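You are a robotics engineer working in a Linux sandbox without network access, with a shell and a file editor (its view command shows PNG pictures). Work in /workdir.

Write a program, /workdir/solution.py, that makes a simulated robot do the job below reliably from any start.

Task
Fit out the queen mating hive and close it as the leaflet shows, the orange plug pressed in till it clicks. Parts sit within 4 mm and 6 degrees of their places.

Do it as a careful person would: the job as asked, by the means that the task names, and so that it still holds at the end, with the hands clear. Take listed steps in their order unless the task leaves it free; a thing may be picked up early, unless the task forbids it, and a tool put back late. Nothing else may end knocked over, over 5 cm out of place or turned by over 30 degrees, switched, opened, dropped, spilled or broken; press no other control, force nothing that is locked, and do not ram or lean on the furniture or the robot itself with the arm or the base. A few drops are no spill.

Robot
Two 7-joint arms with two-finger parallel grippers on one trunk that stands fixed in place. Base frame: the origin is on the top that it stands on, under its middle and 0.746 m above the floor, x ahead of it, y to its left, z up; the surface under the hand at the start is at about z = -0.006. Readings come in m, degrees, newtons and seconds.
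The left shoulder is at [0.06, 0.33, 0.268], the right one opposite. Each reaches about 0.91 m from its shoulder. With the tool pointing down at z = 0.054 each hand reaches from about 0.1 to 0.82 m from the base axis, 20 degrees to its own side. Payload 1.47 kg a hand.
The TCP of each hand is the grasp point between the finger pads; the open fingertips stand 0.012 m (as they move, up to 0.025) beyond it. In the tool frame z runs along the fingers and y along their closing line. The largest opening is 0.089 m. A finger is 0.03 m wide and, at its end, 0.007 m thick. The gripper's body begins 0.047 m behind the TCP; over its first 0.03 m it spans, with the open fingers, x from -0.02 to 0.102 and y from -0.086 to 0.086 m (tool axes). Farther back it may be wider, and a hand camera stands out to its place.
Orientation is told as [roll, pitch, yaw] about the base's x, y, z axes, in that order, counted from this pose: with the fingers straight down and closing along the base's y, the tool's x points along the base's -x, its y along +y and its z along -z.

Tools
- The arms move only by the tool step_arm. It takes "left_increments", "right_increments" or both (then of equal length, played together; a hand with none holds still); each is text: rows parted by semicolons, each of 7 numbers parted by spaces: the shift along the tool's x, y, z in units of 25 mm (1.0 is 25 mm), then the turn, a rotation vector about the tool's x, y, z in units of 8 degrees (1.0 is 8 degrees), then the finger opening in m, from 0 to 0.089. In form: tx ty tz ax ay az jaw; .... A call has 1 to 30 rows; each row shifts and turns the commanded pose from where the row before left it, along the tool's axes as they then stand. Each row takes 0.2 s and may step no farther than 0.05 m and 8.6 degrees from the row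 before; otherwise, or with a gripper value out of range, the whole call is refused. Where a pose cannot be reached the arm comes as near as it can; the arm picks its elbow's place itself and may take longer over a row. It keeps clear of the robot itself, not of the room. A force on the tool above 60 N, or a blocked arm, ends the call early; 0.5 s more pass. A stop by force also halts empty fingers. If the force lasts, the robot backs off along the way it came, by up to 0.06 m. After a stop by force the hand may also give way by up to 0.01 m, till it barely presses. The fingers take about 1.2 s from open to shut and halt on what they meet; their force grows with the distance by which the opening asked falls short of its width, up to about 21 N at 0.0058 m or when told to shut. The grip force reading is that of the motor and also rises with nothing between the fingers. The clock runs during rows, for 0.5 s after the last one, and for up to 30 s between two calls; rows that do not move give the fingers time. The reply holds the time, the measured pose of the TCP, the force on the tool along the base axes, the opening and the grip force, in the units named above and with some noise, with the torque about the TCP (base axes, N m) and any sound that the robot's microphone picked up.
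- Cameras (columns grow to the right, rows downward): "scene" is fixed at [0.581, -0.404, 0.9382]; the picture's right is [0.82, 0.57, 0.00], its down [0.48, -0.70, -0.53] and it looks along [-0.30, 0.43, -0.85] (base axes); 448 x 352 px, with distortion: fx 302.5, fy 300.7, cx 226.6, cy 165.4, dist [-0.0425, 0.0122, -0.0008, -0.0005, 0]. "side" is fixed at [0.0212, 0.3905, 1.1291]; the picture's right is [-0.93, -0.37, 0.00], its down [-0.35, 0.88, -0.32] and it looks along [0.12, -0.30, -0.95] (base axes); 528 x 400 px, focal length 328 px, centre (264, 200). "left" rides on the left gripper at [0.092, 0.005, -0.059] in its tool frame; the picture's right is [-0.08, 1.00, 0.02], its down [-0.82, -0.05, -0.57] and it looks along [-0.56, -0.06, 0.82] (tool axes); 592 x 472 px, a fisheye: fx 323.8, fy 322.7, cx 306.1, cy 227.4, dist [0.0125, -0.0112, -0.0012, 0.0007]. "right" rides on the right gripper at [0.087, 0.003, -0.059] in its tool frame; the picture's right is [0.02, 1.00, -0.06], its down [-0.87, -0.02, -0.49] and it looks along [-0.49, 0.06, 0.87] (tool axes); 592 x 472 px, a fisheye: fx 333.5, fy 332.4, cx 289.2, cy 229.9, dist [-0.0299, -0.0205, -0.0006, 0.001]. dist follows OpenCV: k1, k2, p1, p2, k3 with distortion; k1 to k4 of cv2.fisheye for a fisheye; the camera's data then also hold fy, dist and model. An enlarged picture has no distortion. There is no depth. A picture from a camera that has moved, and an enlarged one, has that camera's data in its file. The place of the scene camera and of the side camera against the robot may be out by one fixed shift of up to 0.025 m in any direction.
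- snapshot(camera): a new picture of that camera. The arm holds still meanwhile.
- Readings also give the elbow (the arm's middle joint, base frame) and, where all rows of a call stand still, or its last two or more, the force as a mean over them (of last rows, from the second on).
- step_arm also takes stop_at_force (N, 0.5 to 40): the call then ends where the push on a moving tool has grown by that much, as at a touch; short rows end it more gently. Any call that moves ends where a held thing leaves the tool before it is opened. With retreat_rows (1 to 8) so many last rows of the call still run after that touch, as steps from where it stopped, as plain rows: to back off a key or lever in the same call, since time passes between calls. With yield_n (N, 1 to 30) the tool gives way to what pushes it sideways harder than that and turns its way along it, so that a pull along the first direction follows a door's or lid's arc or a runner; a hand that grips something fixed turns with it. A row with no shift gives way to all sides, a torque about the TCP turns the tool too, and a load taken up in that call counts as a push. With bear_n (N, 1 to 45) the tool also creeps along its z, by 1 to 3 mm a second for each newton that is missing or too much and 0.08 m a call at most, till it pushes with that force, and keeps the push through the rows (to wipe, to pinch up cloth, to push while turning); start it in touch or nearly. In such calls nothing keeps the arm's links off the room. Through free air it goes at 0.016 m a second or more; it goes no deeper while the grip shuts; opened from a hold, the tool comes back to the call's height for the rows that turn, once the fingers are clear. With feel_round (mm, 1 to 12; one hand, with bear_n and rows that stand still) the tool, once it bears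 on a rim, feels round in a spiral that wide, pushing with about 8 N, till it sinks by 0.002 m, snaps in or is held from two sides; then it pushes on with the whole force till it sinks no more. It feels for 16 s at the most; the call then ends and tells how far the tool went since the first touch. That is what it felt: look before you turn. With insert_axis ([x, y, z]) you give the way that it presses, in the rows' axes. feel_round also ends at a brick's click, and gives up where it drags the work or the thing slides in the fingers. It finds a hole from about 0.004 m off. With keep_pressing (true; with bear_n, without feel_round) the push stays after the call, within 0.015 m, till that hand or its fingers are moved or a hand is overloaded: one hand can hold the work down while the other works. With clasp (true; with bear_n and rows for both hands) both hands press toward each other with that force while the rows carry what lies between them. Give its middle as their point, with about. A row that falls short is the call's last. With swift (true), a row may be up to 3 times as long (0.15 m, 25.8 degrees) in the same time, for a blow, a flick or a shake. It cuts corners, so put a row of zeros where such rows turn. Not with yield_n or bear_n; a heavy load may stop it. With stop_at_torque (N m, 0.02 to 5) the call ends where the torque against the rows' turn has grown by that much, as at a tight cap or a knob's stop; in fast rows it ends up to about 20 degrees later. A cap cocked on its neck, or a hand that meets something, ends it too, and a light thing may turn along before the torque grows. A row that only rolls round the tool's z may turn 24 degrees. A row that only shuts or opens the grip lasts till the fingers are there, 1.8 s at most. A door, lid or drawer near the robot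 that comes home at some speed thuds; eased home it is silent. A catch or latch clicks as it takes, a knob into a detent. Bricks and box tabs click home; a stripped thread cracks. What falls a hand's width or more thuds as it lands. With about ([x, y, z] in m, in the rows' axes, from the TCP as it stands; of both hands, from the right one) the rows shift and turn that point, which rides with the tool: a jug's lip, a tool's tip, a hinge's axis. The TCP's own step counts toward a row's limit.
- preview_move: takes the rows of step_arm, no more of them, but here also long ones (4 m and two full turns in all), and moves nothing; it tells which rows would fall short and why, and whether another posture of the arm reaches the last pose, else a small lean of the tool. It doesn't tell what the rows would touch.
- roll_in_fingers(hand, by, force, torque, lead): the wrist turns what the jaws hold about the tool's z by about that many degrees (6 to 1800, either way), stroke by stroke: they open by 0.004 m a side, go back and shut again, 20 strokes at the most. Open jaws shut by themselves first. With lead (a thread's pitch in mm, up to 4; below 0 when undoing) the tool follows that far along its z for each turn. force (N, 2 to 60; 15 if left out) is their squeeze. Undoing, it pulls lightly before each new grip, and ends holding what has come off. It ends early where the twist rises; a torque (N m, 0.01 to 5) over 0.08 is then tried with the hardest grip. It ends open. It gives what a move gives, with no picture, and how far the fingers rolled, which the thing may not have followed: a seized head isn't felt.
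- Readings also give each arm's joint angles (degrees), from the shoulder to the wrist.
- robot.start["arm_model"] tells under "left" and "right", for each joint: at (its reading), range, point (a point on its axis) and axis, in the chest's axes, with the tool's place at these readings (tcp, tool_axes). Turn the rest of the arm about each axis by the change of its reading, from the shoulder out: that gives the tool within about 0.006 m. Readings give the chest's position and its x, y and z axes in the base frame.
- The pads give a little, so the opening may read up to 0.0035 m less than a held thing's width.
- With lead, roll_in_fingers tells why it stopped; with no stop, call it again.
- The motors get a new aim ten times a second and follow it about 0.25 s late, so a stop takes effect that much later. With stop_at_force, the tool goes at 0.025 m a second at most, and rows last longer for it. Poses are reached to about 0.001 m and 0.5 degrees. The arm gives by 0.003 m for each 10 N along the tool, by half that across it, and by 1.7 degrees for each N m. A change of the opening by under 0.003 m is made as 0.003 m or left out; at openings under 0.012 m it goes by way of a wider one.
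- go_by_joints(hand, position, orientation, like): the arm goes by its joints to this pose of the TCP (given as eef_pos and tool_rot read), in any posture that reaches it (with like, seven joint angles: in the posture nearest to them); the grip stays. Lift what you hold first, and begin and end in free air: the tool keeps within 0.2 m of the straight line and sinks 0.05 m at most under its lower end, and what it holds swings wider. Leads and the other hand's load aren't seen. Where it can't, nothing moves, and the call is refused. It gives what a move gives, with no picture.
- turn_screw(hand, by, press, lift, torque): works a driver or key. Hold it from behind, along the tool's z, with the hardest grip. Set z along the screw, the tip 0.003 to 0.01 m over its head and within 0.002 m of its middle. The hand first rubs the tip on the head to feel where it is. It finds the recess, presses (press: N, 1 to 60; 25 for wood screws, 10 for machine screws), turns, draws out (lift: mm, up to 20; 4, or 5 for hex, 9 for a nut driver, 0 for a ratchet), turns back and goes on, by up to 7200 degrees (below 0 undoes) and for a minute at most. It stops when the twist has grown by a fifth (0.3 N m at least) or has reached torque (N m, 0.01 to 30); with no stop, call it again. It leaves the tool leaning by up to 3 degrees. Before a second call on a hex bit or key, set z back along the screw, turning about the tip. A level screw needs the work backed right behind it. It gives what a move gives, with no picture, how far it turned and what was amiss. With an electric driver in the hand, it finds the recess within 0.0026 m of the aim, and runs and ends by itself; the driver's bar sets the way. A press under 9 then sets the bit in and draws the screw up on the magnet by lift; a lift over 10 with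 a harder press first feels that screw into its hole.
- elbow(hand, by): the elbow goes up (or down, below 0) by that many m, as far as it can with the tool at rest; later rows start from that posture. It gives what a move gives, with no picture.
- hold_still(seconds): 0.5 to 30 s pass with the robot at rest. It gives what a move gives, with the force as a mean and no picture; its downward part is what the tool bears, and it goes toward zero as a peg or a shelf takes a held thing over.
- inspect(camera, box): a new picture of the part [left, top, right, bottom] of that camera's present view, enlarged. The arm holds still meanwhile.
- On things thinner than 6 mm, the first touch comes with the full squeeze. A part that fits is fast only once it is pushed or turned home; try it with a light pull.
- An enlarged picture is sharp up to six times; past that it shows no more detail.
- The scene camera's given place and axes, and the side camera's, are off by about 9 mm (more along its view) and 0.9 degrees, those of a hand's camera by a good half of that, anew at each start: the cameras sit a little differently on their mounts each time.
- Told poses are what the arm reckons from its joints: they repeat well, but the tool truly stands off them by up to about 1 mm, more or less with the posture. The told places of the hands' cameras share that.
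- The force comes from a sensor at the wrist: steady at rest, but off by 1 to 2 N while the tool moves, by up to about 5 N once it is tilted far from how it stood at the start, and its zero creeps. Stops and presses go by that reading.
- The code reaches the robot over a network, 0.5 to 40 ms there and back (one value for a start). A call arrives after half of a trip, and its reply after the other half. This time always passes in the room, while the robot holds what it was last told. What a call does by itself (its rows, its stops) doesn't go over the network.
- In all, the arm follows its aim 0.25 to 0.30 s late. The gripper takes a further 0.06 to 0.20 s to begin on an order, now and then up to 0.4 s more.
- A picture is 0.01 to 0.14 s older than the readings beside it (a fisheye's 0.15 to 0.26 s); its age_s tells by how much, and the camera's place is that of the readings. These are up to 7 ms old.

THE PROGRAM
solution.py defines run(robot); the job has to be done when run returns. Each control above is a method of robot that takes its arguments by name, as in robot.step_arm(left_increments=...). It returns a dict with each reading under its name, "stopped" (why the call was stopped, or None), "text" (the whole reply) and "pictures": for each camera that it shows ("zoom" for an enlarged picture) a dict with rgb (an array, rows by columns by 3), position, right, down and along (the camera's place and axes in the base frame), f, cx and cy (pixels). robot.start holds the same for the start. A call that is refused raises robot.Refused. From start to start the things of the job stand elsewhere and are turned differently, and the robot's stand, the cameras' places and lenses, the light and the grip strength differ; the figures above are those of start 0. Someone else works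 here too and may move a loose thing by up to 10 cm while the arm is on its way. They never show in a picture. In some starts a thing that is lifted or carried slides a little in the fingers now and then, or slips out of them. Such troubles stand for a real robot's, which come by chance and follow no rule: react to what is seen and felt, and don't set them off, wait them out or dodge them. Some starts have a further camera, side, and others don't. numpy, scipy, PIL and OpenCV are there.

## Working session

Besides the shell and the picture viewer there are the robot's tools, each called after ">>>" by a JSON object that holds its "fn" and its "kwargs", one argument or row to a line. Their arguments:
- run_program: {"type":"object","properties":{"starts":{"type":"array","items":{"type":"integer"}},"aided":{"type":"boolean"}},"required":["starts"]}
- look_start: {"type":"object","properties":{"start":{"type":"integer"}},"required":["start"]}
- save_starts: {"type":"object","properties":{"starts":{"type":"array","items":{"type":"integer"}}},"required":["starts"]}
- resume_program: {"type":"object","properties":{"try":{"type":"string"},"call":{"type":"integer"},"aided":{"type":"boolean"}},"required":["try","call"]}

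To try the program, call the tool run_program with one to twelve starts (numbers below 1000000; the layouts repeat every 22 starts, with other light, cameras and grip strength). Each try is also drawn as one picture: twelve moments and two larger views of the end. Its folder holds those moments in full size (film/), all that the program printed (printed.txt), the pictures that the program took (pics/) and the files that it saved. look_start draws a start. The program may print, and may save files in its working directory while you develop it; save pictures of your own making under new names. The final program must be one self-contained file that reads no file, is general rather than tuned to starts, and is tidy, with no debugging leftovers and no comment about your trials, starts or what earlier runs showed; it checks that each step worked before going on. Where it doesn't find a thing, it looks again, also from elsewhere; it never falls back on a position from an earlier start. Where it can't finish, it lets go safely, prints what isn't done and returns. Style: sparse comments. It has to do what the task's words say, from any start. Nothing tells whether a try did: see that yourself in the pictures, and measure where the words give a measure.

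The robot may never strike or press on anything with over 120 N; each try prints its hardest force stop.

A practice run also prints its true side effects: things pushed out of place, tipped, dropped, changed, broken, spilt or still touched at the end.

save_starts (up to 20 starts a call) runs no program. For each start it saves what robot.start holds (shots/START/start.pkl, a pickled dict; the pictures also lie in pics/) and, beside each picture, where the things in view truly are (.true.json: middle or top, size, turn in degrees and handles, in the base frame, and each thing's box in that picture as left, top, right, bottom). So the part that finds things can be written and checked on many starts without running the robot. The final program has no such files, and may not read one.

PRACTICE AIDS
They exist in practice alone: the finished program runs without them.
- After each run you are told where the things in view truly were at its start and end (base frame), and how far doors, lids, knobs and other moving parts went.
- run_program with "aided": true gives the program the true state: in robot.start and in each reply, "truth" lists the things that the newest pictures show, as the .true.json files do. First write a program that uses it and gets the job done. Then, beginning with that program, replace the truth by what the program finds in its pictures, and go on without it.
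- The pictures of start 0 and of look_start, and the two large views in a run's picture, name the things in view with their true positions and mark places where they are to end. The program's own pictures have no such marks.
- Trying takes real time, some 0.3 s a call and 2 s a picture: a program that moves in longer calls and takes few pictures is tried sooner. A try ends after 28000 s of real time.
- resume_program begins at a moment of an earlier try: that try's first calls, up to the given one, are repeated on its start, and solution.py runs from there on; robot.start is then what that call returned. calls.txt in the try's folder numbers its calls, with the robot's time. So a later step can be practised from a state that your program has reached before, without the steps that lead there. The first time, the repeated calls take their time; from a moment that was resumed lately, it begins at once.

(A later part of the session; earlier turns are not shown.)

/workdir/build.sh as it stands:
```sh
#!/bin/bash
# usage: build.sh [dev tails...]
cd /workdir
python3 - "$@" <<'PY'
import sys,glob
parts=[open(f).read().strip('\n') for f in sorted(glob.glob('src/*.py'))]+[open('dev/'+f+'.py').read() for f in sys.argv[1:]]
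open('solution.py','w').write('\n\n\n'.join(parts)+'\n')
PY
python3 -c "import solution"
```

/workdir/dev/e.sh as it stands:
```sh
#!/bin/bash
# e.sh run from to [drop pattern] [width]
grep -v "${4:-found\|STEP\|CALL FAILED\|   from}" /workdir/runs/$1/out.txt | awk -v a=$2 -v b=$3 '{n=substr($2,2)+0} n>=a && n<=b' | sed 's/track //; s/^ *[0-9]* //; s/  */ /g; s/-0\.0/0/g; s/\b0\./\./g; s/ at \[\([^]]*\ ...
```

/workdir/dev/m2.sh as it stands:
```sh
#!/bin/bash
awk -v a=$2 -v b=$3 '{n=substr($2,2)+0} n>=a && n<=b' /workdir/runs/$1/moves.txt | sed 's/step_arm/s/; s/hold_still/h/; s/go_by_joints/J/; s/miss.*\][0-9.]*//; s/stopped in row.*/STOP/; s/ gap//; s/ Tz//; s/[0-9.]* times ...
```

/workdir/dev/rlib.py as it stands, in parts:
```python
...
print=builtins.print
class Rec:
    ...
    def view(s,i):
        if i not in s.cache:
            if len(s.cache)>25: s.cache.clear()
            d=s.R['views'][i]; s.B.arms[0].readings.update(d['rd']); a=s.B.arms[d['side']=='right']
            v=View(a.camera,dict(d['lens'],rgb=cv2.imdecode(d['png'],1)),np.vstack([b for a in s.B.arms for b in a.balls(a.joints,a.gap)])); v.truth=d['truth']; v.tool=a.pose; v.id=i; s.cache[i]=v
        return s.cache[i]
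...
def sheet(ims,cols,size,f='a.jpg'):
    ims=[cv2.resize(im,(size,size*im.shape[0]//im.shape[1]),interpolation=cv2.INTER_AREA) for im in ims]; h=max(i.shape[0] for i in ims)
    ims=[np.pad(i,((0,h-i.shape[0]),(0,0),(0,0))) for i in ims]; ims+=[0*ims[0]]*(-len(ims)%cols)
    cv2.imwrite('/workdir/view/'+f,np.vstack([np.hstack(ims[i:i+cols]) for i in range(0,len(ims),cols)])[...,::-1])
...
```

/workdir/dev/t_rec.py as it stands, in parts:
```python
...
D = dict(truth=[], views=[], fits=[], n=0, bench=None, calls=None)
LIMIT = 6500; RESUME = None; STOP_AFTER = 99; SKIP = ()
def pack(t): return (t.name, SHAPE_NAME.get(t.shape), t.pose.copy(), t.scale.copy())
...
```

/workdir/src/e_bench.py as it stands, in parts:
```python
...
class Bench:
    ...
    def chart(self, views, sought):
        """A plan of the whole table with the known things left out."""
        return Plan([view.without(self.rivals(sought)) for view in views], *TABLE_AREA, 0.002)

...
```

```bash
cd /workdir && sed -i 's/^LIMIT = 6500/LIMIT = 7500/' dev/t_rec.py && ./build.sh t_common t_rec
cat /tmp/m0.txt
```

```text
175 | L21
170 | L16 | plug block rank [0] 0.30/0.26
167 | L13
165 | L11
160 | L6 | plug block rank [0] 0.31/0.31
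155 | L1
```

>>> {"fn": "run_program", "kwargs": {
  "starts": [176,177,178,181,182,184,187,188,189,191,194,197],
  "aided": true
}}

```text
start 176: the program ran to its end; ended at 2605 s after 1076 calls; force stops 0; side effects: none; picture: runs/031_start176/film.png
truly, at the start (base frame, m): blue hive box middle [0.348, 0.046, 0.057], turned -175.0 degrees; comb frame middle [0.43, -0.218, 0.058], turned 74.0 degrees; comb frame middle [0.417, -0.265, 0.058], turned 74.0 degrees; comb frame middle [0.404, -0.313, 0.058], turned 74.0 degrees; comb frame middle [0.39, -0.361, 0.058], turned -93.0 degrees; wire queen excluder middle [0.443, -0.173, 0.055], turned -106.0 degrees; white syrup feeder middle [0.021, -0.202, 0.046], turned 87.0 degrees; cork float middle [0.234, -0.27, 0.043], turned 162.0 degrees; cork float middle [0.091, 0.03, 0.043], turned 145.0 degrees; crown board middle [0.204, 0.497, 0.009], turned 151.0 degrees; narrow feeder lid middle [0.301, 0.321, 0.009], turned 116.0 degrees; hive roof middle [0.518, 0.447, 0.036], turned -120.0 degrees; orange queen cell plug middle [0.391, 0.198, 0.005], turned -162.0 degrees; plug block middle [0.285, 0.185, 0.012], turned -98.0 degrees; frame stand middle [0.417, -0.264, 0.042], turned -106.0 degrees; leaflet middle [0.665, -0.087, 0.131], turned -91.0 degrees
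truly, at the end (base frame, m): blue hive box middle [0.348, 0.046, 0.057], turned -175.0 degrees; comb frame middle [0.402, 0.036, 0.063], turned -175.0 degrees; comb frame middle [0.437, 0.039, 0.063], turned -174.0 degrees; comb frame middle [0.334, 0.029, 0.063], turned -175.0 degrees; comb frame middle [0.368, 0.032, 0.063], turned 5.0 degrees; wire queen excluder middle [0.308, 0.027, 0.06], turned 5.0 degrees; white syrup feeder middle [0.275, 0.024, 0.059], turned 6.0 degrees; cork float middle [0.273, 0.052, 0.06], turned -174.0 degrees; cork float middle [0.277, -0.004, 0.06], turned 6.0 degrees; crown board middle [0.386, 0.034, 0.129], turned -175.0 degrees; narrow feeder lid middle [0.273, 0.023, 0.129], turned -174.0 degrees; hive roof middle [0.35, 0.029, 0.137], turned 6.0 degrees; orange queen cell plug middle [0.386, 0.034, 0.117], turned -64.0 degrees

start 177: the program ran to its end; ended at 2449 s after 1052 calls; force stops 0; side effects: none; picture: runs/031_start177/film.png
truly, at the start (base frame, m): blue hive box middle [0.346, -0.07, 0.059], turned -2.0 degrees; comb frame middle [0.387, -0.376, 0.062], turned 87.0 degrees; comb frame middle [0.386, -0.426, 0.062], turned -105.0 degrees; comb frame middle [0.384, -0.476, 0.062], turned 88.0 degrees; comb frame middle [0.382, -0.525, 0.062], turned -101.0 degrees; wire queen excluder middle [0.388, -0.329, 0.059], turned -92.0 degrees; white syrup feeder middle [0.546, -0.232, 0.048], turned 173.0 degrees; cork float middle [0.305, -0.218, 0.044], turned 66.0 degrees; cork float middle [0.182, -0.185, 0.044], turned -35.0 degrees; crown board middle [0.354, 0.4, 0.009], turned 109.0 degrees; narrow feeder lid middle [0.285, 0.21, 0.009], turned 0.0 degrees; hive roof middle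 [0.482, 0.173, 0.037], turned 179.0 degrees; orange queen cell plug middle [0.543, -0.092, 0.002], turned 20.0 degrees; frame stand middle [0.385, -0.425, 0.045], turned -92.0 degrees; plug block middle [0.29, 0.078, 0.014], turned -72.0 degrees; leaflet middle [0.712, -0.119, 0.124], turned -95.0 degrees
truly, at the end (base frame, m): blue hive box middle [0.345, -0.07, 0.059], turned -2.0 degrees; comb frame middle [0.363, -0.056, 0.064], turned -2.0 degrees; comb frame middle [0.328, -0.054, 0.064], turned 178.0 degrees; comb frame middle [0.291, -0.054, 0.064], turned -2.0 degrees; comb frame middle [0.255, -0.053, 0.064], turned -2.0 degrees; wire queen excluder middle [0.39, -0.055, 0.061], turned 178.0 degrees; white syrup feeder middle [0.426, -0.057, 0.06], turned -2.0 degrees; cork float middle [0.426, -0.027, 0.062], turned -93.0 degrees; cork float middle [0.423, -0.087, 0.062], turned -2.0 degrees; crown board middle [0.311, -0.053, 0.133], turned 178.0 degrees; narrow feeder lid middle [0.427, -0.056, 0.133], turned -2.0 degrees; hive roof middle [0.347, -0.053, 0.142], turned -1.0 degrees; orange queen cell plug middle [0.311, -0.053, 0.12], turned 53.0 degrees; frame stand middle [0.385, -0.425, 0.045], turned -92.0 degrees

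start 178: the program ran to its end; ended at 990 s after 647 calls; force stops 0; side effects: none; picture: runs/031_start178/film.png
truly, at the start (base frame, m): blue hive box middle [0.342, 0.028, 0.059], turned -94.0 degrees; comb frame middle [0.541, 0.396, 0.063], turned -148.0 degrees; comb frame middle [0.589, 0.409, 0.063], turned -165.0 degrees; comb frame middle [0.636, 0.422, 0.063], turned 19.0 degrees; comb frame middle [0.684, 0.435, 0.063], turned -165.0 degrees; wire queen excluder middle [0.477, 0.381, 0.06], turned -170.0 degrees; white syrup feeder middle [0.221, -0.201, 0.049], turned 8.0 degrees; cork float middle [0.537, 0.063, 0.045], turned -150.0 degrees; cork float middle [0.181, -0.075, 0.045], turned -63.0 degrees; crown board middle [0.231, 0.334, 0.014], turned -8.0 degrees; narrow feeder lid middle [0.124, 0.147, 0.014], turned -8.0 degrees; hive roof middle [0.454, -0.3, 0.039], turned -106.0 degrees; orange queen cell plug middle [0.196, 0.044, 0.01], turned 169.0 degrees; frame stand middle [0.588, 0.409, 0.05], turned 15.0 degrees; leaflet middle [0.708, 0.0, 0.135], turned -91.0 degrees
truly, at the end (base frame, m): blue hive box middle [0.341, 0.027, 0.059], turned -94.0 degrees; comb frame middle [0.361, 0.107, 0.064], turned -94.0 degrees; comb frame middle [0.357, 0.043, 0.064], turned 86.0 degrees; comb frame middle [0.355, 0.012, 0.064], turned -94.0 degrees; comb frame middle [0.359, 0.075, 0.064], turned 86.0 degrees; wire queen excluder middle [0.352, -0.013, 0.061], turned 86.0 degrees; white syrup feeder middle [0.351, -0.045, 0.06], turned -93.0 degrees; cork float middle [0.324, -0.044, 0.061], turned 86.0 degrees; cork float middle [0.377, -0.044, 0.061], turned 177.0 degrees; crown board middle [0.358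, 0.059, 0.126], turned -94.0 degrees; narrow feeder lid middle [0.351, -0.045, 0.126], turned 86.0 degrees; hive roof middle [0.356, 0.026, 0.133], turned 86.0 degrees; orange queen cell plug middle [0.358, 0.059, 0.114], turned -12.0 degrees

start 181: the program ran to its end; ended at 3378 s after 1258 calls; force stops 0; side effects: none; picture: runs/031_start181/film.png
truly, at the start (base frame, m): blue hive box middle [0.433, 0.032, 0.064], turned -178.0 degrees; comb frame middle [0.357, -0.174, 0.065], turned 92.0 degrees; comb frame middle [0.359, -0.224, 0.065], turned 92.0 degrees; comb frame middle [0.361, -0.275, 0.065], turned 92.0 degrees; comb frame middle [0.363, -0.325, 0.065], turned 92.0 degrees; wire queen excluder middle [0.356, -0.126, 0.062], turned -88.0 degrees; white syrup feeder middle [0.139, 0.111, 0.053], turned -4.0 degrees; cork float middle [0.244, -0.007, 0.049], turned -135.0 degrees; cork float middle [0.169, -0.38, 0.049], turned 109.0 degrees; crown board middle [0.212, 0.518, 0.015], turned -127.0 degrees; narrow feeder lid middle [0.345, 0.357, 0.015], turned -96.0 degrees; hive roof middle [0.521, 0.345, 0.042], turned -93.0 degrees; orange queen cell plug middle [0.387, 0.259, 0.009], turned -106.0 degrees; frame stand middle [0.359, -0.223, 0.051], turned -88.0 degrees; leaflet middle [0.738, 0.067, 0.142], turned -96.0 degrees
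truly, at the end (base frame, m): blue hive box middle [0.433, 0.032, 0.064], turned -178.0 degrees; comb frame middle [0.418, 0.015, 0.069], turned 2.0 degrees; comb frame middle [0.522, 0.019, 0.069], turned -179.0 degrees; comb frame middle [0.452, 0.016, 0.069], turned 2.0 degrees; comb frame middle [0.488, 0.018, 0.069], turned -179.0 degrees; wire queen excluder middle [0.392, 0.015, 0.066], turned 2.0 degrees; white syrup feeder middle [0.355, 0.015, 0.065], turned 2.0 degrees; cork float middle [0.358, -0.013, 0.067], turned -87.0 degrees; cork float middle [0.355, 0.046, 0.067], turned -87.0 degrees; narrow feeder lid middle [0.356, 0.013, 0.137], turned -179.0 degrees; hive roof middle [0.434, 0.015, 0.145], turned 1.0 degrees; orange queen cell plug middle [0.47, 0.018, 0.124], turned -79.0 degrees

start 182: the program ran to its end; ended at 3102 s after 1358 calls; force stops 0; side effects: none; picture: runs/031_start182/film.png
truly, at the start (base frame, m): blue hive box middle [0.354, -0.139, 0.06], turned 1.0 degrees; comb frame middle [0.386, -0.388, 0.057], turned 88.0 degrees; comb frame middle [0.384, -0.435, 0.057], turned 88.0 degrees; comb frame middle [0.383, -0.483, 0.057], turned 88.0 degrees; comb frame middle [0.38, -0.53, 0.057], turned 91.0 degrees; wire queen excluder middle [0.388, -0.343, 0.057], turned -92.0 degrees; white syrup feeder middle [0.529, -0.369, 0.049], turned 12.0 degrees; cork float middle [0.262, -0.378, 0.045], turned 24.0 degrees; cork float middle [0.121, -0.542, 0.045], turned 54.0 degrees; crown board middle [0.279, 0.275, 0.01], turned -86.0 degrees; narrow feeder lid middle [0.304, 0.088, 0.01], turned 8.0 degrees; hive roof middle [0.473, 0.181, 0.037], turned -98.0 degrees; orange queen cell plug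 middle [0.165, 0.206, 0.005], turned 103.0 degrees; frame stand middle [0.385, -0.434, 0.043], turned -92.0 degrees; plug block middle [0.229, 0.033, 0.015], turned -88.0 degrees; leaflet middle [0.689, -0.134, 0.128], turned -93.0 degrees
truly, at the end (base frame, m): blue hive box middle [0.354, -0.139, 0.06], turned 1.0 degrees; comb frame middle [0.336, -0.124, 0.066], turned 1.0 degrees; comb frame middle [0.298, -0.124, 0.066], turned 1.0 degrees; comb frame middle [0.262, -0.124, 0.066], turned -179.0 degrees; comb frame middle [0.372, -0.123, 0.066], turned 1.0 degrees; wire queen excluder middle [0.399, -0.123, 0.063], turned -179.0 degrees; white syrup feeder middle [0.436, -0.12, 0.061], turned 1.0 degrees; cork float middle [0.435, -0.15, 0.063], turned -177.0 degrees; cork float middle [0.433, -0.09, 0.063], turned 91.0 degrees; crown board middle [0.316, -0.124, 0.136], turned -179.0 degrees; narrow feeder lid middle [0.436, -0.122, 0.136], turned 1.0 degrees; hive roof middle [0.353, -0.122, 0.144], turned -179.0 degrees; orange queen cell plug middle [0.316, -0.124, 0.123], turned 101.0 degrees; frame stand middle [0.392, -0.438, 0.043], turned -94.0 degrees

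start 184: the program ran to its end; ended at 6202 s after 2009 calls; force stops 0; side effects: none; picture: runs/031_start184/film.png
truly, at the start (base frame, m): blue hive box middle [0.429, -0.199, 0.065], turned -30.0 degrees; comb frame middle [0.466, -0.461, 0.065], turned 93.0 degrees; comb frame middle [0.467, -0.509, 0.065], turned 91.0 degrees; comb frame middle [0.467, -0.557, 0.065], turned 91.0 degrees; comb frame middle [0.467, -0.613, 0.065], turned 96.0 degrees; wire queen excluder middle [0.466, -0.416, 0.062], turned -89.0 degrees; white syrup feeder middle [0.194, -0.457, 0.054], turned -13.0 degrees; cork float middle [0.419, -0.697, 0.05], turned -9.0 degrees; cork float middle [0.147, -0.565, 0.05], turned 19.0 degrees; crown board middle [0.305, 0.137, 0.016], turned -94.0 degrees; narrow feeder lid middle [0.131, 0.06, 0.015], turned -128.0 degrees; hive roof middle [0.497, 0.133, 0.043], turned -105.0 degrees; orange queen cell plug middle [0.193, -0.179, 0.011], turned 73.0 degrees; frame stand middle [0.467, -0.508, 0.049], turned -89.0 degrees; plug block middle [0.268, -0.038, 0.021], turned 41.0 degrees
truly, at the end (base frame, m): blue hive box middle [0.429, -0.199, 0.065], turned -31.0 degrees; comb frame middle [0.451, -0.194, 0.07], turned 149.0 degrees; comb frame middle [0.422, -0.175, 0.07], turned 149.0 degrees; comb frame middle [0.359, -0.139, 0.07], turned 149.0 degrees; comb frame middle [0.39, -0.158, 0.07], turned 149.0 degrees; wire queen excluder middle [0.473, -0.208, 0.067], turned 149.0 degrees; white syrup feeder middle [0.505, -0.227, 0.066], turned -31.0 degrees; cork float middle [0.491, -0.25, 0.068], turned -31.0 degrees; cork float middle [0.518, -0.201, 0.068], turned 148.0 degrees; crown board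 middle [0.404, -0.167, 0.139], turned 149.0 degrees; narrow feeder lid middle [0.505, -0.227, 0.139], turned -31.0 degrees; hive roof middle [0.438, -0.184, 0.147], turned 149.0 degrees; orange queen cell plug middle [0.404, -0.167, 0.126], turned 66.0 degrees; frame stand middle [0.433, -0.506, 0.049], turned -98.0 degrees

start 187: the program ran to its end; ended at 3775 s after 1237 calls; force stops 0; side effects: none; picture: runs/031_start187/film.png
truly, at the start (base frame, m): blue hive box middle [0.367, 0.168, 0.057], turned -85.0 degrees; comb frame middle [0.477, -0.098, 0.058], turned 89.0 degrees; comb frame middle [0.477, -0.145, 0.058], turned 89.0 degrees; comb frame middle [0.476, -0.193, 0.058], turned 89.0 degrees; comb frame middle [0.475, -0.24, 0.058], turned 89.0 degrees; wire queen excluder middle [0.478, -0.053, 0.055], turned -91.0 degrees; white syrup feeder middle [0.276, -0.126, 0.046], turned -43.0 degrees; cork float middle [0.163, 0.049, 0.043], turned -171.0 degrees; cork float middle [0.348, -0.282, 0.043], turned 79.0 degrees; crown board middle [0.08, 0.594, 0.009], turned 101.0 degrees; narrow feeder lid middle [0.164, 0.181, 0.009], turned -67.0 degrees; hive roof middle [0.526, 0.538, 0.036], turned -159.0 degrees; orange queen cell plug middle [0.2, 0.466, 0.005], turned -152.0 degrees; frame stand middle [0.477, -0.144, 0.046], turned -91.0 degrees; leaflet middle [0.685, 0.161, 0.134], turned -86.0 degrees; plug block middle [0.225, 0.336, 0.014], turned -88.0 degrees
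truly, at the end (base frame, m): blue hive box middle [0.367, 0.168, 0.057], turned -85.0 degrees; comb frame middle [0.381, 0.187, 0.062], turned -85.0 degrees; comb frame middle [0.383, 0.153, 0.062], turned -85.0 degrees; comb frame middle [0.375, 0.255, 0.062], turned -85.0 degrees; comb frame middle [0.378, 0.221, 0.062], turned -85.0 degrees; wire queen excluder middle [0.385, 0.127, 0.059], turned -85.0 degrees; white syrup feeder middle [0.389, 0.092, 0.058], turned 95.0 degrees; cork float middle [0.418, 0.095, 0.06], turned 94.0 degrees; cork float middle [0.362, 0.09, 0.06], turned -175.0 degrees; narrow feeder lid middle [0.389, 0.092, 0.128], turned -85.0 degrees; hive roof middle [0.383, 0.169, 0.136], turned 95.0 degrees; orange queen cell plug middle [0.379, 0.204, 0.116], turned -61.0 degrees

start 188: the program ran to its end; ended at 4439 s after 1321 calls; force stops 0; side effects: none; picture: runs/031_start188/film.png
truly, at the start (base frame, m): blue hive box middle [0.346, 0.044, 0.057], turned -88.0 degrees; comb frame middle [0.454, -0.208, 0.058], turned 91.0 degrees; comb frame middle [0.455, -0.258, 0.058], turned 91.0 degrees; comb frame middle [0.456, -0.308, 0.058], turned 91.0 degrees; comb frame middle [0.456, -0.358, 0.058], turned 91.0 degrees; wire queen excluder middle [0.454, -0.161, 0.055], turned -89.0 degrees; white syrup feeder middle [0.095, -0.196, 0.046], turned 38.0 degrees; cork float middle [0.279, -0.228, 0.043], turned -62.0 degrees; cork float middle [0.536, -0.475, 0.043], turned 89.0 degrees; crown board middle [0.251, 0.404, 0.009], turned -27.0 degrees; narrow feeder lid middle [0.124, 0.037, 0.009], turned -11.0 degrees; hive roof middle [0.489, 0.378, 0.036], turned -78.0 degrees; orange queen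 cell plug middle [0.465, 0.169, 0.006], turned 169.0 degrees; plug block middle [0.272, 0.218, 0.012], turned -76.0 degrees; frame stand middle [0.455, -0.257, 0.045], turned -89.0 degrees; leaflet middle [0.711, -0.011, 0.127], turned -91.0 degrees
truly, at the end (base frame, m): blue hive box middle [0.346, 0.044, 0.057], turned -88.0 degrees; comb frame middle [0.363, 0.028, 0.062], turned 93.0 degrees; comb frame middle [0.453, -0.255, 0.059], turned 91.0 degrees; comb frame middle [0.457, -0.305, 0.054], turned 91.0 degrees; comb frame middle [0.458, -0.354, 0.054], turned 91.0 degrees; wire queen excluder middle [0.362, 0.003, 0.059], turned -88.0 degrees; white syrup feeder middle [0.364, -0.029, 0.058], turned -88.0 degrees; cork float middle [0.336, -0.028, 0.06], turned -178.0 degrees; cork float middle [0.392, -0.027, 0.06], turned -88.0 degrees; crown board middle [0.251, 0.404, 0.009], turned -27.0 degrees; narrow feeder lid middle [0.124, 0.037, 0.009], turned -11.0 degrees; hive roof middle [0.489, 0.378, 0.036], turned -78.0 degrees; orange queen cell plug middle [0.465, 0.169, 0.006], turned 169.0 degrees; frame stand middle [0.457, -0.254, 0.045], turned -89.0 degrees

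start 189: the program ran to its end; ended at 2934 s after 1319 calls; force stops 0; side effects: none; picture: runs/031_start189/film.png
truly, at the start (base frame, m): blue hive box middle [0.349, 0.11, 0.057], turned -1.0 degrees; comb frame middle [0.371, -0.16, 0.055], turned 91.0 degrees; comb frame middle [0.365, -0.21, 0.055], turned -97.0 degrees; comb frame middle [0.361, -0.25, 0.055], turned 83.0 degrees; comb frame middle [0.357, -0.292, 0.055], turned 79.0 degrees; wire queen excluder middle [0.376, -0.112, 0.055], turned -96.0 degrees; white syrup feeder middle [0.086, -0.198, 0.046], turned -147.0 degrees; cork float middle [0.163, 0.087, 0.042], turned 84.0 degrees; cork float middle [0.218, -0.081, 0.042], turned 84.0 degrees; crown board middle [0.239, 0.46, 0.007], turned -91.0 degrees; narrow feeder lid middle [0.519, 0.146, 0.007], turned -1.0 degrees; hive roof middle [0.491, 0.415, 0.035], turned -95.0 degrees; orange queen cell plug middle [0.342, 0.277, 0.002], turned 95.0 degrees; frame stand middle [0.365, -0.209, 0.04], turned -96.0 degrees; plug block middle [0.269, 0.324, 0.01], turned -89.0 degrees
truly, at the end (base frame, m): blue hive box middle [0.349, 0.111, 0.057], turned -1.0 degrees; comb frame middle [0.293, 0.128, 0.063], turned -1.0 degrees; comb frame middle [0.257, 0.13, 0.063], turned -1.0 degrees; comb frame middle [0.367, 0.126, 0.063], turned -1.0 degrees; comb frame middle [0.329, 0.128, 0.063], turned 179.0 degrees; wire queen excluder middle [0.394, 0.125, 0.06], turned -1.0 degrees; white syrup feeder middle [0.43, 0.124, 0.059], turned -179.0 degrees; cork float middle [0.431, 0.094, 0.061], turned 2.0 degrees; cork float middle [0.429, 0.154, 0.061], turned 91.0 degrees; crown board middle [0.311, 0.128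, 0.134], turned 179.0 degrees; narrow feeder lid middle [0.433, 0.125, 0.134], turned 179.0 degrees; hive roof middle [0.35, 0.126, 0.143], turned 179.0 degrees; orange queen cell plug middle [0.311, 0.128, 0.121], turned -71.0 degrees

start 191: the program ran to its end; ended at 1862 s after 980 calls; force stops 0; side effects: none; picture: runs/031_start191/film.png
truly, at the start (base frame, m): blue hive box middle [0.398, -0.065, 0.056], turned -98.0 degrees; comb frame middle [0.413, -0.372, 0.056], turned -113.0 degrees; comb frame middle [0.406, -0.423, 0.056], turned 82.0 degrees; comb frame middle [0.399, -0.473, 0.056], turned 82.0 degrees; comb frame middle [0.392, -0.524, 0.056], turned 82.0 degrees; wire queen excluder middle [0.42, -0.325, 0.053], turned -98.0 degrees; white syrup feeder middle [0.056, -0.195, 0.046], turned -89.0 degrees; cork float middle [0.113, -0.536, 0.043], turned -105.0 degrees; cork float middle [0.189, -0.377, 0.043], turned 161.0 degrees; crown board middle [0.216, 0.42, 0.011], turned -16.0 degrees; narrow feeder lid middle [0.235, -0.001, 0.011], turned -86.0 degrees; hive roof middle [0.481, 0.26, 0.036], turned -82.0 degrees; orange queen cell plug middle [0.126, 0.197, 0.007], turned 148.0 degrees; plug block middle [0.304, 0.092, 0.014], turned -64.0 degrees; frame stand middle [0.406, -0.422, 0.046], turned -98.0 degrees; leaflet middle [0.714, -0.192, 0.133], turned -96.0 degrees
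truly, at the end (base frame, m): blue hive box middle [0.4, -0.067, 0.056], turned -98.0 degrees; comb frame middle [0.416, -0.053, 0.062], turned 82.0 degrees; comb frame middle [0.422, -0.019, 0.062], turned 82.0 degrees; comb frame middle [0.425, 0.013, 0.062], turned 81.0 degrees; comb frame middle [0.412, -0.085, 0.062], turned 82.0 degrees; wire queen excluder middle [0.408, -0.109, 0.059], turned -98.0 degrees; white syrup feeder middle [0.404, -0.143, 0.058], turned 82.0 degrees; cork float middle [0.379, -0.14, 0.059], turned 82.0 degrees; cork float middle [0.43, -0.148, 0.059], turned 171.0 degrees; crown board middle [0.418, -0.036, 0.125], turned -98.0 degrees; narrow feeder lid middle [0.402, -0.142, 0.125], turned 82.0 degrees; hive roof middle [0.415, -0.07, 0.133], turned 82.0 degrees; orange queen cell plug middle [0.418, -0.036, 0.113], turned -29.0 degrees; frame stand middle [0.406, -0.422, 0.046], turned -98.0 degrees

start 194: the program ran to its end; ended at 3376 s after 1626 calls; force stops 0; side effects: none; picture: runs/031_start194/film.png
truly, at the start (base frame, m): blue hive box middle [0.314, -0.146, 0.06], turned -97.0 degrees; comb frame middle [0.425, -0.407, 0.055], turned -91.0 degrees; comb frame middle [0.424, -0.456, 0.055], turned -91.0 degrees; comb frame middle [0.423, -0.505, 0.055], turned -91.0 degrees; comb frame middle [0.422, -0.554, 0.055], turned -91.0 degrees; wire queen excluder middle [0.427, -0.361, 0.058], turned -91.0 degrees; white syrup feeder middle [0.493, -0.221, 0.049], turned -117.0 degrees; cork float middle [0.253, -0.316, 0.046], turned -102.0 degrees; cork float middle [0.187, -0.424, 0.046], turned -103.0 degrees; crown board middle [0.203, 0.306, 0.012], turned -81.0 degrees; narrow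 feeder lid middle [0.499, -0.028, 0.012], turned -34.0 degrees; hive roof middle [0.575, 0.278, 0.038], turned 109.0 degrees; orange queen cell plug middle [0.494, 0.075, 0.007], turned 178.0 degrees; frame stand middle [0.424, -0.455, 0.046], turned -91.0 degrees; leaflet middle [0.685, -0.194, 0.136], turned -98.0 degrees; plug block middle [0.258, 0.077, 0.015], turned -71.0 degrees
truly, at the end (base frame, m): blue hive box middle [0.31, -0.143, 0.06], turned -97.0 degrees; comb frame middle [0.333, -0.092, 0.066], turned 83.0 degrees; comb frame middle [0.329, -0.128, 0.066], turned 83.0 degrees; comb frame middle [0.338, -0.057, 0.066], turned -98.0 degrees; comb frame middle [0.323, -0.162, 0.066], turned 83.0 degrees; wire queen excluder middle [0.32, -0.188, 0.063], turned -97.0 degrees; white syrup feeder middle [0.319, -0.22, 0.062], turned -97.0 degrees; cork float middle [0.346, -0.221, 0.063], turned -97.0 degrees; cork float middle [0.292, -0.215, 0.063], turned -7.0 degrees; crown board middle [0.381, 0.17, 0.012], turned 0.0 degrees; narrow feeder lid middle [0.317, -0.216, 0.134], turned 83.0 degrees; hive roof middle [0.575, 0.278, 0.038], turned 109.0 degrees; orange queen cell plug middle [0.494, 0.075, 0.007], turned 178.0 degrees; frame stand middle [0.426, -0.445, 0.046], turned -92.0 degrees

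start 197: the program ran to its end; ended at 2378 s after 862 calls; force stops 0; side effects: none; picture: runs/031_start197/film.png
truly, at the start (base frame, m): blue hive box middle [0.39, -0.041, 0.058], turned 13.0 degrees; comb frame middle [0.508, -0.283, 0.062], turned 96.0 degrees; comb frame middle [0.514, -0.34, 0.061], turned 91.0 degrees; comb frame middle [0.514, -0.387, 0.062], turned -87.0 degrees; comb frame middle [0.516, -0.435, 0.061], turned 91.0 degrees; wire queen excluder middle [0.508, -0.248, 0.057], turned -89.0 degrees; white syrup feeder middle [0.122, -0.108, 0.047], turned 156.0 degrees; cork float middle [0.291, -0.479, 0.044], turned -150.0 degrees; cork float middle [0.351, -0.563, 0.044], turned -162.0 degrees; crown board middle [0.21, 0.395, 0.009], turned -3.0 degrees; narrow feeder lid middle [0.136, 0.118, 0.009], turned -16.0 degrees; hive roof middle [0.511, 0.252, 0.036], turned -85.0 degrees; orange queen cell plug middle [0.15, -0.021, 0.005], turned 92.0 degrees; frame stand middle [0.511, -0.339, 0.045], turned -89.0 degrees; plug block middle [0.274, 0.1, 0.012], turned -98.0 degrees; leaflet middle [0.733, -0.077, 0.122], turned -91.0 degrees
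truly, at the end (base frame, m): blue hive box middle [0.39, -0.041, 0.058], turned 13.0 degrees; comb frame middle [0.516, -0.286, 0.062], turned 92.0 degrees; comb frame middle [0.517, -0.343, 0.061], turned 88.0 degrees; comb frame middle [0.515, -0.39, 0.062], turned -90.0 degrees; comb frame middle [0.514, -0.438, 0.061], turned 88.0 degrees; wire queen excluder middle [0.558, -0.146, -0.002], turned 82.0 degrees; white syrup feeder middle [0.463, -0.01, 0.06], turned 13.0 degrees; cork float middle [0.469, -0.038, 0.061], turned -77.0 degrees; cork float middle [0.454, 0.019, 0.061], turned 103.0 degrees; crown board middle [0.21, 0.395, 0.009], turned -3.0 degrees; narrow feeder lid middle [0.136, 0.118, 0.009], turned -16.0 degrees; hive roof middle [0.511, 0.252, 0.036], turned -85.0 degrees; orange queen cell plug middle [0.15, -0.021, 0.005], turned 92.0 degrees
```

```bash
cd /workdir && cat /tmp/m0.txt /tmp/m1.txt | grep rank | cut -c1-90 | tr '\n' ';'; echo; for r in runs/031_*; do echo "== ${r##*start}: $(grep SAY $r/out.txt | sed 's/^ *[0-9]* //; s/SAY [a-z ]*: //; s/the //g' | cut -c1-48 | tr '\n' ';')"; done; cat runs/031_*/out.txt | grep " lift " | awk '{printf "%s/%s ", $4, $6}'
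```

```text
170 | L16 | plug block rank [0] 0.30/0.26;160 | L6 | plug block rank [0] 0.31/0.31;100 | L12 | plug block rank [0] 0.31/0.25;170 | L16 | plug block rank [0] 0.30/0.26;160 | L6 | plug block rank [0] 0.31/0.31;100 | L12 | plug block rank [0] 0.31/0.25;
== 176: #222 excluder is pinched in stand;
== 177: #206 excluder is pinched in stand;#942 plug slipped out of fingers;
== 178: 
== 181: #191 excluder is pinched in stand;#861 frame is pinched in stand;#996 frame is pinched in stand;
== 182: #228 excluder is pinched in stand;#433 excluder is not where it was;#1079 roof is not where it was;#1215 roof is nowhere to be seen;#1353 roof is nowhere to be seen;#1355 SAY Stopped: roof could not be put in its ;
== 184: #221 excluder is pinched in stand;#893 excluder is not between fingers;#1076 excluder is not where it was;#1288 excluder is not where it was;#1809 crown board slipped out of fingers;#1866 plug is not where it was;#1883 right arm has no clear way;#1885 right arm has no clear way;
== 187: #217 excluder is pinched in stand;#1125 plug is not where it was;
== 188: #217 excluder is pinched in stand;#1134 frame slipped out of fingers;#1272 frame cannot be gripped where it lay;
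== 189: #266 excluder is pinched in stand;#818 excluder does not go in;#1100 lid is not where it was;#1122 lid has something in its way;
== 191: #711 roof is not where it was;#844 roof is nowhere to be seen;#973 roof is nowhere to be seen;#975 SAY Stopped: roof could not be put in its p;
== 194: #200 excluder is pinched in stand;#662 frame is not between fingers;#1091 crown board slipped out of fingers;#1207 crown board does not go in;#1289 crown board does not go in;#1368 crown board does not go in;#1444 crown board does not go in;#1526 crown board does not go in;#1604 crown board does not go in;#1606 SAY Stopped: crown board could not be put ;
== 197: #235 excluder is pinched in stand;#676 excluder slipped out of fingers;#716 excluder cannot be gripped where it lay;#743 excluder cannot be gripped where it lay;#771 excluder cannot be gripped where it lay;#798 excluder cannot be gripped where it lay;#826 excluder cannot be gripped where it lay;#855 excluder cannot be gripped where it lay;#859 SAY Stopped: excluder could not be put in i;
1.6/0.44 0.8/0.63 0.7/0.60 0.8/0.64 0.6/0.61 0.4/0.62 0.5/0.65 0.5/0.63 0.4/0.62 0.5/0.61 -0.1/0.64 0.3/0.66 0.3/0.72 0.3/0.72 0.5/0.71 -1.3/0.73 -1.3/0.74 -1.4/0.67 11.3/0.60 -0.7/0.66 9.3/0.61 -1.1/0.67 2.0/0.50 1.3/0.56 -0.1/0.60 0.3/0.63 0.2/0.65 -0.2/0.67 10.8/0.44 10.3/0.46 -0.8/0.58 0.6/0.54 0.7/0.58 0.2/0.68 0.6/0.62 -0.7/0.67 -0.4/0.60 -0.8/0.66 -0.7/0.56 -1.2/0.64 1.6/0.57 0.6/0.67 1.7/0.59 0.2/0.61 -0.2/0.61 0.5/0.70 -0.1/0.63 0.3/0.71 -0.9/0.62 -0.2/0.56 -0.0/0.48 -0.7/0.60 3.2/0.46 -0.6/0.63 0.4/0.64 -0.0/0.62 0.3/0.57 3.6/0.37 
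```

```bash
cd /workdir/dev && ./e.sh 031_start182 1040 1130 | head -20; ./e.sh 031_start191 670 760 | head -20; cat ../runs/0{25,27,30,31}_*/out.txt | grep "track [0-9]* roof  " | awk '{printf "%s ", $6}'
```

```text
#1042 PLAN 14 roof left to box slant 0/0 drop 0 cost .0 
#1045 127 roof .70 d [-.1 .1 0] [0 0 .0] err [.4 -.6 -.3] y0.2 t0/0 
#1048 128 roof .36 d [.4 .7 0] [.0 0 0] err [.8 .1 -.3] y0.1 t0/0 
#1060 129 box .00 d [.0 .0 .0] [.0 .0 .0] err [.3 .1 -.9] y0.3 t0/0 NOT SEEN
#1060 130 roof held .50 d [.7 .1 -1.4] [.0 -.1 .0] err [.5 -.5 -2.5] y0.5 t0/0 
#1065 131 box .00 d [.0 .0 .0] [.0 .0 .0] err [.3 .1 -.9] y0.3 t0/0 NOT SEEN
#1065 132 box .52 d [-.8 .8 .0] [0 .0 .2] err [-.5 .9 -.9] y0.5 t0/0 
#1065 133 roof held .30 d [-1.2 .0 1.2] [-.6 .6 .5] err [-.8 -.6 -1.3] y0.9 t0/0 
#1071 134 box .00 d [.0 .0 .0] [.0 .0 .0] err [-.5 .9 -.9] y0.5 t0/0 NOT SEEN
#1071 135 box .44 d [.1 0 0] [.0 .0 0] err [-.4 .8 -.9] y0.5 t0/0 
#1071 136 roof held .32 d [.1 .0 -.2] [0 .1 .0] err [-.9 -1.3 -1.4] y0.5 t0/0 
#1079 137 box .00 d [.0 .0 .0] [.0 .0 .0] err [-.4 .8 -.9] y0.5 t0/0 NOT SEEN
#1079 138 box .62 d [.0 .0 0] [.0 .0 .0] err [-.4 .9 -.9] y0.5 t0/0 
#1079 139 roof .35 d [.1 -.7 -1.8] [.1 .0 -.5] err [.3 -.8 -2.2] y0.0 t0/0 NOT SEEN
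#1079 SAY roof: the roof is not where it was
#1103 140 box .45 d [-1.9 -.7 0] [.0 0 .6] err [-2.1 .2 -.9] y1.1 t0/0 
#1103 141 crown board .00 d [.0 .0 .0] [.0 .0 .0] err [-2.2 -1.8 -1.5] y1.2 t0/0 NOT SEEN
#1103 142 feeder .00 d [.0 .0 .0] [.0 .0 .0] err [-3.8 1.6 -.2] y1.0 t0/0 NOT SEEN
#1103 143 float .00 d [.0 .0 .0] [.0 .0 .0] err [-2.3 .6 .1] y1.0 t0/0 NOT SEEN
#1103 144 float .00 d [.0 .0 .0] [.0 .0 .0] err [-3.5 1.2 .1] y-.8 t2/0 NOT SEEN
#671 PLAN 14 roof left to box slant 0/0 drop 0 cost .0 
#674 123 roof .68 d [.1 -1.3 0] [.0 0 .0] err [.4 -.8 -.9] y0 t0/0 
#677 124 roof .47 d [-.1 -.4 0] [.0 0 .0] err [.2 -1.2 -.9] y0.0 t0/0 
#686 125 box .00 d [.0 .0 .0] [.0 .0 .0] err [.1 1.2 -.6] y0.2 t0/0 NOT SEEN
#686 126 roof held .54 d [1.4 .1 -.4] [.0 .1 -.2] err [-1.2 -.9 -2.0] y-.2 t0/0 
#692 127 box .00 d [.0 .0 .0] [.0 .0 .0] err [.1 1.2 -.6] y0.2 t0/0 NOT SEEN
#692 128 box .44 d [2.7 -.4 .0] [.0 .0 -.6] err [2.9 .9 -.6] y-.4 t0/0 
#692 129 roof held .32 d [-2.2 1.0 1.0] [-.1 0 -.1] err [.1 1.4 -.8] y-.3 t0/0 
#698 130 box .00 d [.0 .0 .0] [.0 .0 .0] err [2.9 .9 -.6] y-.4 t0/0 NOT SEEN
#698 131 box .47 d [.0 .0 .0] [.0 0 0] err [2.9 1.0 -.6] y-.4 t0/0 
#698 132 roof held .39 d [.2 -.4 -.6] [-.5 0 .1] err [.5 .8 -1.2] y-.2 t1/0 
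#711 133 box .00 d [.0 .0 .0] [.0 .0 .0] err [1.9 1.0 -.6] y-.4 t0/0 NOT SEEN
#711 134 box .51 d [.3 0 .0] [.0 0 .1] err [2.2 .9 -.6] y-.3 t0/0 
#711 135 roof .30 d [-1.0 -.6 -.1] [.2 .4 .0] err [.6 1.2 -1.3] y-.3 t0/0 NOT SEEN
#711 SAY roof: the roof is not where it was
#730 136 box .50 d [-.8 -1.1 0] [0 .0 .1] err [1.3 -.2 -.6] y-.2 t0/0 
#730 137 crown board .00 d [.0 .0 .0] [.0 .0 .0] err [2.2 -1.4 -.9] y-.8 t0/0 NOT SEEN
#730 138 lid .00 d [.0 .0 .0] [.0 .0 .0] err [2.6 .7 -1.1] y-.3 t0/0 NOT SEEN
#730 139 feeder .00 d [.0 .0 .0] [.0 .0 .0] err [2.5 -.3 -.6] y0.1 t0/0 NOT SEEN
#730 140 float .00 d [.0 .0 .0] [.0 .0 .0] err [3.5 .4 0] y0.8 t1/0 NOT SEEN
0.63 0.42 0.37 0.64 0.53 0.45 0.71 0.58 0.47 0.70 0.55 0.47 0.65 0.48 0.66 0.47 0.43 0.65 0.47 0.47 0.69 0.37 0.38 0.69 0.53 0.50 0.47 0.67 0.39 0.44 0.67 0.39 0.41 0.44 0.41 0.34 0.39 0.68 0.37 0.46 0.69 0.45 0.47 0.68 0.63 0.40 0.68 0.43 0.43 0.70 0.36 0.35 0.47 0.69 0.40 0.41 0.66 0.44 0.47 0.67 0.43 0.46 0.68 0.47 0.30 
```

```bash
cd /workdir/dev && ./e.sh 031_start194 1020 1215 | head -60
```

```text
#1022 94 box .54 d [.3 -.2 .0] [0 .0 0] err [.4 .5 -.7] y0.0 t0/0 
#1022 95 frame held .30 d [-.2 .1 -.2] [.0 0 .3] err [-.5 .3 .3] y0.7 t0/1 
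#1027 96 box .53 d [.0 -.1 .0] [0 .0 .0] err [.4 .3 -.7] y0.0 t0/0 
#1027 97 frame held .34 d [-.1 .1 -.1] [.0 0 .0] err [-.1 .2 .7] y0.2 t0/0 
#1034 98 box .57 d [-.1 -.3 .0] [.0 .0 .0] err [.3 .1 -.7] y0.0 t0/0 
#1034 99 frame .77 d [.3 .1 .9] [-.1 .4 -.5] err [-.2 -.1 -1.2] y0.6 t0/0 
#1034 PLAN 10 lid left to box slant 0/0 drop 0 cost .1 
#1040 100 lid .56 d [-.3 -.3 0] [.0 0 .1] err [-.7 .3 -1.5] y-.1 t0/0 
#1043 101 lid .45 d [-.2 -.1 .0] [.0 .0 0] err [-.9 .2 -1.5] y-.1 t0/0 
#1053 102 box .44 d [-.4 .9 .0] [0 0 0] err [0 1.0 -.7] y0.0 t0/0 
#1053 103 lid held .41 d [.1 0 .4] [-.1 -.1 .1] err [-.3 -.1 -.5] y0 t0/0 
#1057 104 box .39 d [-.3 -.6 .0] [0 0 -.1] err [-.3 .4 -.7] y-.1 t0/0 
#1057 105 lid held .43 d [-.4 -.1 .2] [-.1 .0 -.1] err [-.1 .0 -.7] y-.1 t0/0 
#1066 106 box .51 d [.1 0 .0] [0 0 .1] err [-.2 .3 -.7] y0.0 t0/0 
#1066 107 lid .42 d [-.7 .5 -.2] [0 .1 0] err [-.1 -.8 -1.2] y0.0 t0/0 
#1066 PLAN 11 crown board left to box slant 30/30 drop 0 cost 1.1 
#1070 108 crown board .47 d [-.4 .0 .0] [.0 .0 0] err [-1.4 .3 -1.5] y0 t0/0 
#1073 109 crown board .52 d [-.6 -.1 .0] [.0 .0 .1] err [-1.9 .1 -1.5] y0.0 t0/0 
#1086 110 box .51 d [-.1 .2 .0] [0 0 .0] err [-.3 .5 -.7] y0.1 t0/0 
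#1086 111 crown board held .10 d [8.5 .2 4.3] [-.2 3.7 5.7] err [-4.1 1.0 11.2] y-1.0 t4/44 NOT SEEN
#1090 112 box .40 d [-1.2 2.8 .0] [0 0 .1] err [-.5 .4 -.7] y0.2 t0/0 
#1090 113 crown board held .23 d [-5.3 .4 .2] [.9 7.9 -8.0] err [9.9 -1.1 9.9] y-9.7 t21/24 
#1091 SAY crown board: the crown board slipped out of the fingers
#1116 114 box .60 d [-2.3 .4 .0] [.0 .0 -.1] err [-.8 -.2 -.7] y0.0 t0/0 
#1116 115 feeder .00 d [.0 .0 .0] [.0 .0 .0] err [-.1 .2 -.5] y0.1 t1/0 NOT SEEN
#1116 116 float .00 d [.0 .0 .0] [.0 .0 .0] err [-.5 .1 -3.9] y-.4 t1/0 NOT SEEN
#1116 117 float .00 d [.0 .0 .0] [.0 .0 .0] err [-.4 .0 -.3] y0.5 t1/0 NOT SEEN
#1116 118 frame .23 d [-8.2 1.0 0] [0 0 .2] err [-8.9 1.6 -1.1] y0.1 t1/0 NOT SEEN
#1116 119 frame .22 d [-8.0 .9 .0] [0 0 .2] err [-8.9 2.7 -1.3] y0.0 t1/0 NOT SEEN
#1116 120 frame .22 d [-7.9 .9 .0] [0 0 .1] err [-9.6 1.3 -.8] y0.2 t1/0 NOT SEEN
#1116 121 excluder .17 d [.6 -.1 0] [.0 .0 .2] err [-1.1 1.0 -1.3] y0.2 t0/0 NOT SEEN
#1116 122 frame .22 d [-8.7 1.0 .0] [0 0 .3] err [-10.0 1.6 -1.2] y0.9 t0/0 NOT SEEN
#1116 RUMMAGE crown board True views 136-140 top .45 [-.7 .2 -1.3] y0.0 t3/3 at [329 -108 137] 32s
#1116 PLAN 12 crown board left to box slant 3/0 drop 0 cost .0 
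#1119 123 crown board .51 d [.1 .4 -.2] [.3 .1 .1] err [-.6 .6 -1.5] y0.1 t3/3 
#1122 124 crown board .44 d [.2 .0 .2] [-.1 0 0] err [-.5 .6 -1.3] y0.1 t3/3 
#1132 125 box .54 d [-.1 .2 .0] [.0 .0 .1] err [-1.0 .0 -.7] y0.1 t0/0 
#1132 126 crown board held .43 d [-.2 -.2 .5] [-.2 -.3 .1] err [.2 .2 -.4] y0.2 t0/0 
#1136 127 box .51 d [.2 0 .0] [0 0 0] err [-.8 0 -.7] y0.1 t0/0 
#1136 128 crown board held .43 d [.0 .1 -.4] [0 .0 0] err [-.5 .1 -.4] y0.1 t0/0 
#1162 129 box .50 d [-.2 .1 0] [.0 0 .0] err [-.9 .1 -.7] y0.2 t0/0 
#1162 130 crown board held .39 d [.6 -.1 -.3] [-2.2 -.3 -.7] err [-.6 .4 -.8] y0.4 t2/2 
#1187 131 box .50 d [.2 -.1 .0] [0 0 0] err [-.7 .0 -.7] y0.1 t0/0 
#1187 132 crown board held .42 d [.2 .0 .1] [-.1 .0 -.2] err [-.1 1.1 -.8] y-.1 t0/1 
#1207 SAY crown board: the crown board does not go in
#1209 PLAN 13 crown board left to box slant 2/2 drop 0 cost .0 
#1213 133 box .58 d [-.2 .2 0] [.0 .0 0] err [-.9 .2 -.7] y0.1 t0/0 
#1213 134 crown board held .41 d [.0 .1 .6] [.4 -.4 -.2] err [.0 .5 -1.1] y0.0 t1/0 
```

```bash
cd /workdir/dev && ./m2.sh 031_start194 1073 1092; grep RUMMAGE ../runs/031_start182/out.txt ../runs/031_start191/out.txt | cut -d' ' -f3- | cut -c1-100 | head -8; cat > show.py <<'E'
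from rlib import *
# show.py run n1 n2 ... : views nearest to these call numbers
r=Rec(sys.argv[1]); N=np.array([v['n'] for v in r.R['views']]); ids=[int(np.abs(N-int(n)).argmin()) for n in sys.argv[2:]]
sheet([r.view(i).lens['rgb'] for i in ids],min(3,len(ids)),480); print(ids,N[ids])
E
python3 show.py 031_start194 1073 1086 1090
```

```text
2715 #1073 l snapshot [222 265 74.7] [-0.4 -1.7 -0.9] 60.1 0.00 taken
2717 #1074 l s [222 265 74.6] [-0.5 -1.7 -1.0] 27.9 -0.14 
2719 #1075 l s [213 263 37.9] [-0.4 -2.1 -0.9] 27.9 -0.17 
2720 #1076 l s [213 263 37.9] [-0.7 -1.7 -1.1] 27.9 -0.13 
2721 #1077 l s [213 264 37.4] [-0.2 -1.7 -0.9] 27.9 -0.15 
2721 #1078 l s [213 264 37.4] [-0.2 -1.6 -0.8] 27.9 -0.13 
2722 #1079 l h [213 264 37.4] [-0.1 -1.5 -0.8] 27.9 -0.13 
2724 #1080 l s [213 264 37.3] [-0.3 -1.5 -0.7] 20.5 -0.14 
2725 #1081 l s [212 264 51.6] [-0.3 -1.9 -2.5] 20.5 -0.17 
2728 #1082 l s [211 264 228.6] [-0.9 -2.0 -2.8] 19.5 -0.16 
2730 #1083 l J [342 87 284.0] [-0.2 -1.8 -2.5] 19.5 -0.16 
2731 #1084 l J [332 -157 227.3] [-0.4 -2.0 -3.0] 19.5 -0.16 
2732 #1085 l h [333 -157 227.8] [-0.6 -1.8 -2.6] 19.5 -0.16 
2732 #1086 l snapshot [333 -157 227.8] [-0.6 -1.8 -2.6] 19.5 0.00 taken
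2735 #1087 l s [334 -156 204.1] [-0.4 -2.4 -2.7] 19.5 -0.17 STOP
2736 #1088 l s [333 -156 202.3] [-0.4 -2.0 -2.3] 19.2 -0.17 STOP
2737 #1089 l h [333 -155 202.4] [-0.4 -2.1 -2.4] 19.2 -0.18 
2737 #1090 l snapshot [333 -155 202.4] [-0.4 -2.1 -2.4] 19.2 0.00 taken
2739 #1091 l s FAILED the crown board slipped out of the fingers
2741 #1092 r s [280 -646 424.4] [1.3 -1.7 -0.7] 59.5 0.02 
RUMMAGE excluder True views 49-53 top 0.64 [-0.1 -0.8 -0.1] y0.5 t2/2 at [398 -345 95] 31s
RUMMAGE roof False views 119-123 top 0.24 [21.4 0.1 -2.3] y-0.1 t0/0 at [374 -122 142] 38s
RUMMAGE roof False views 132-136 top 0.12 [337.9 -542.3 -99.3] y-3.6 t4/0 at [691 -664 45] 33s
RUMMAGE roof False views 137-141 top 0.00 [120.4 302.3 -107.3] y-8.9 t0/0 at [473 180 37] 33s
RUMMAGE roof False views 142-146 top 0.13 [336.5 -571.1 -99.9] y-3.2 t4/0 at [690 -693 44] 35s
RUMMAGE roof False views 147-151 top 0.00 [1.8 -0.2 -0.4] y-0.2 t0/0 at [355 -122 144] 35s
RUMMAGE roof False views 152-156 top 0.10 [217.2 -364.1 -66.0] y-4.8 t129/0 at [570 -486 78] 33s
RUMMAGE roof False views 157-161 top 0.27 [-16.9 -0.5 -2.4] y-0.1 t0/0 at [336 -122 142] 36s
[133, 134, 135] [1073 1086 1090]
```

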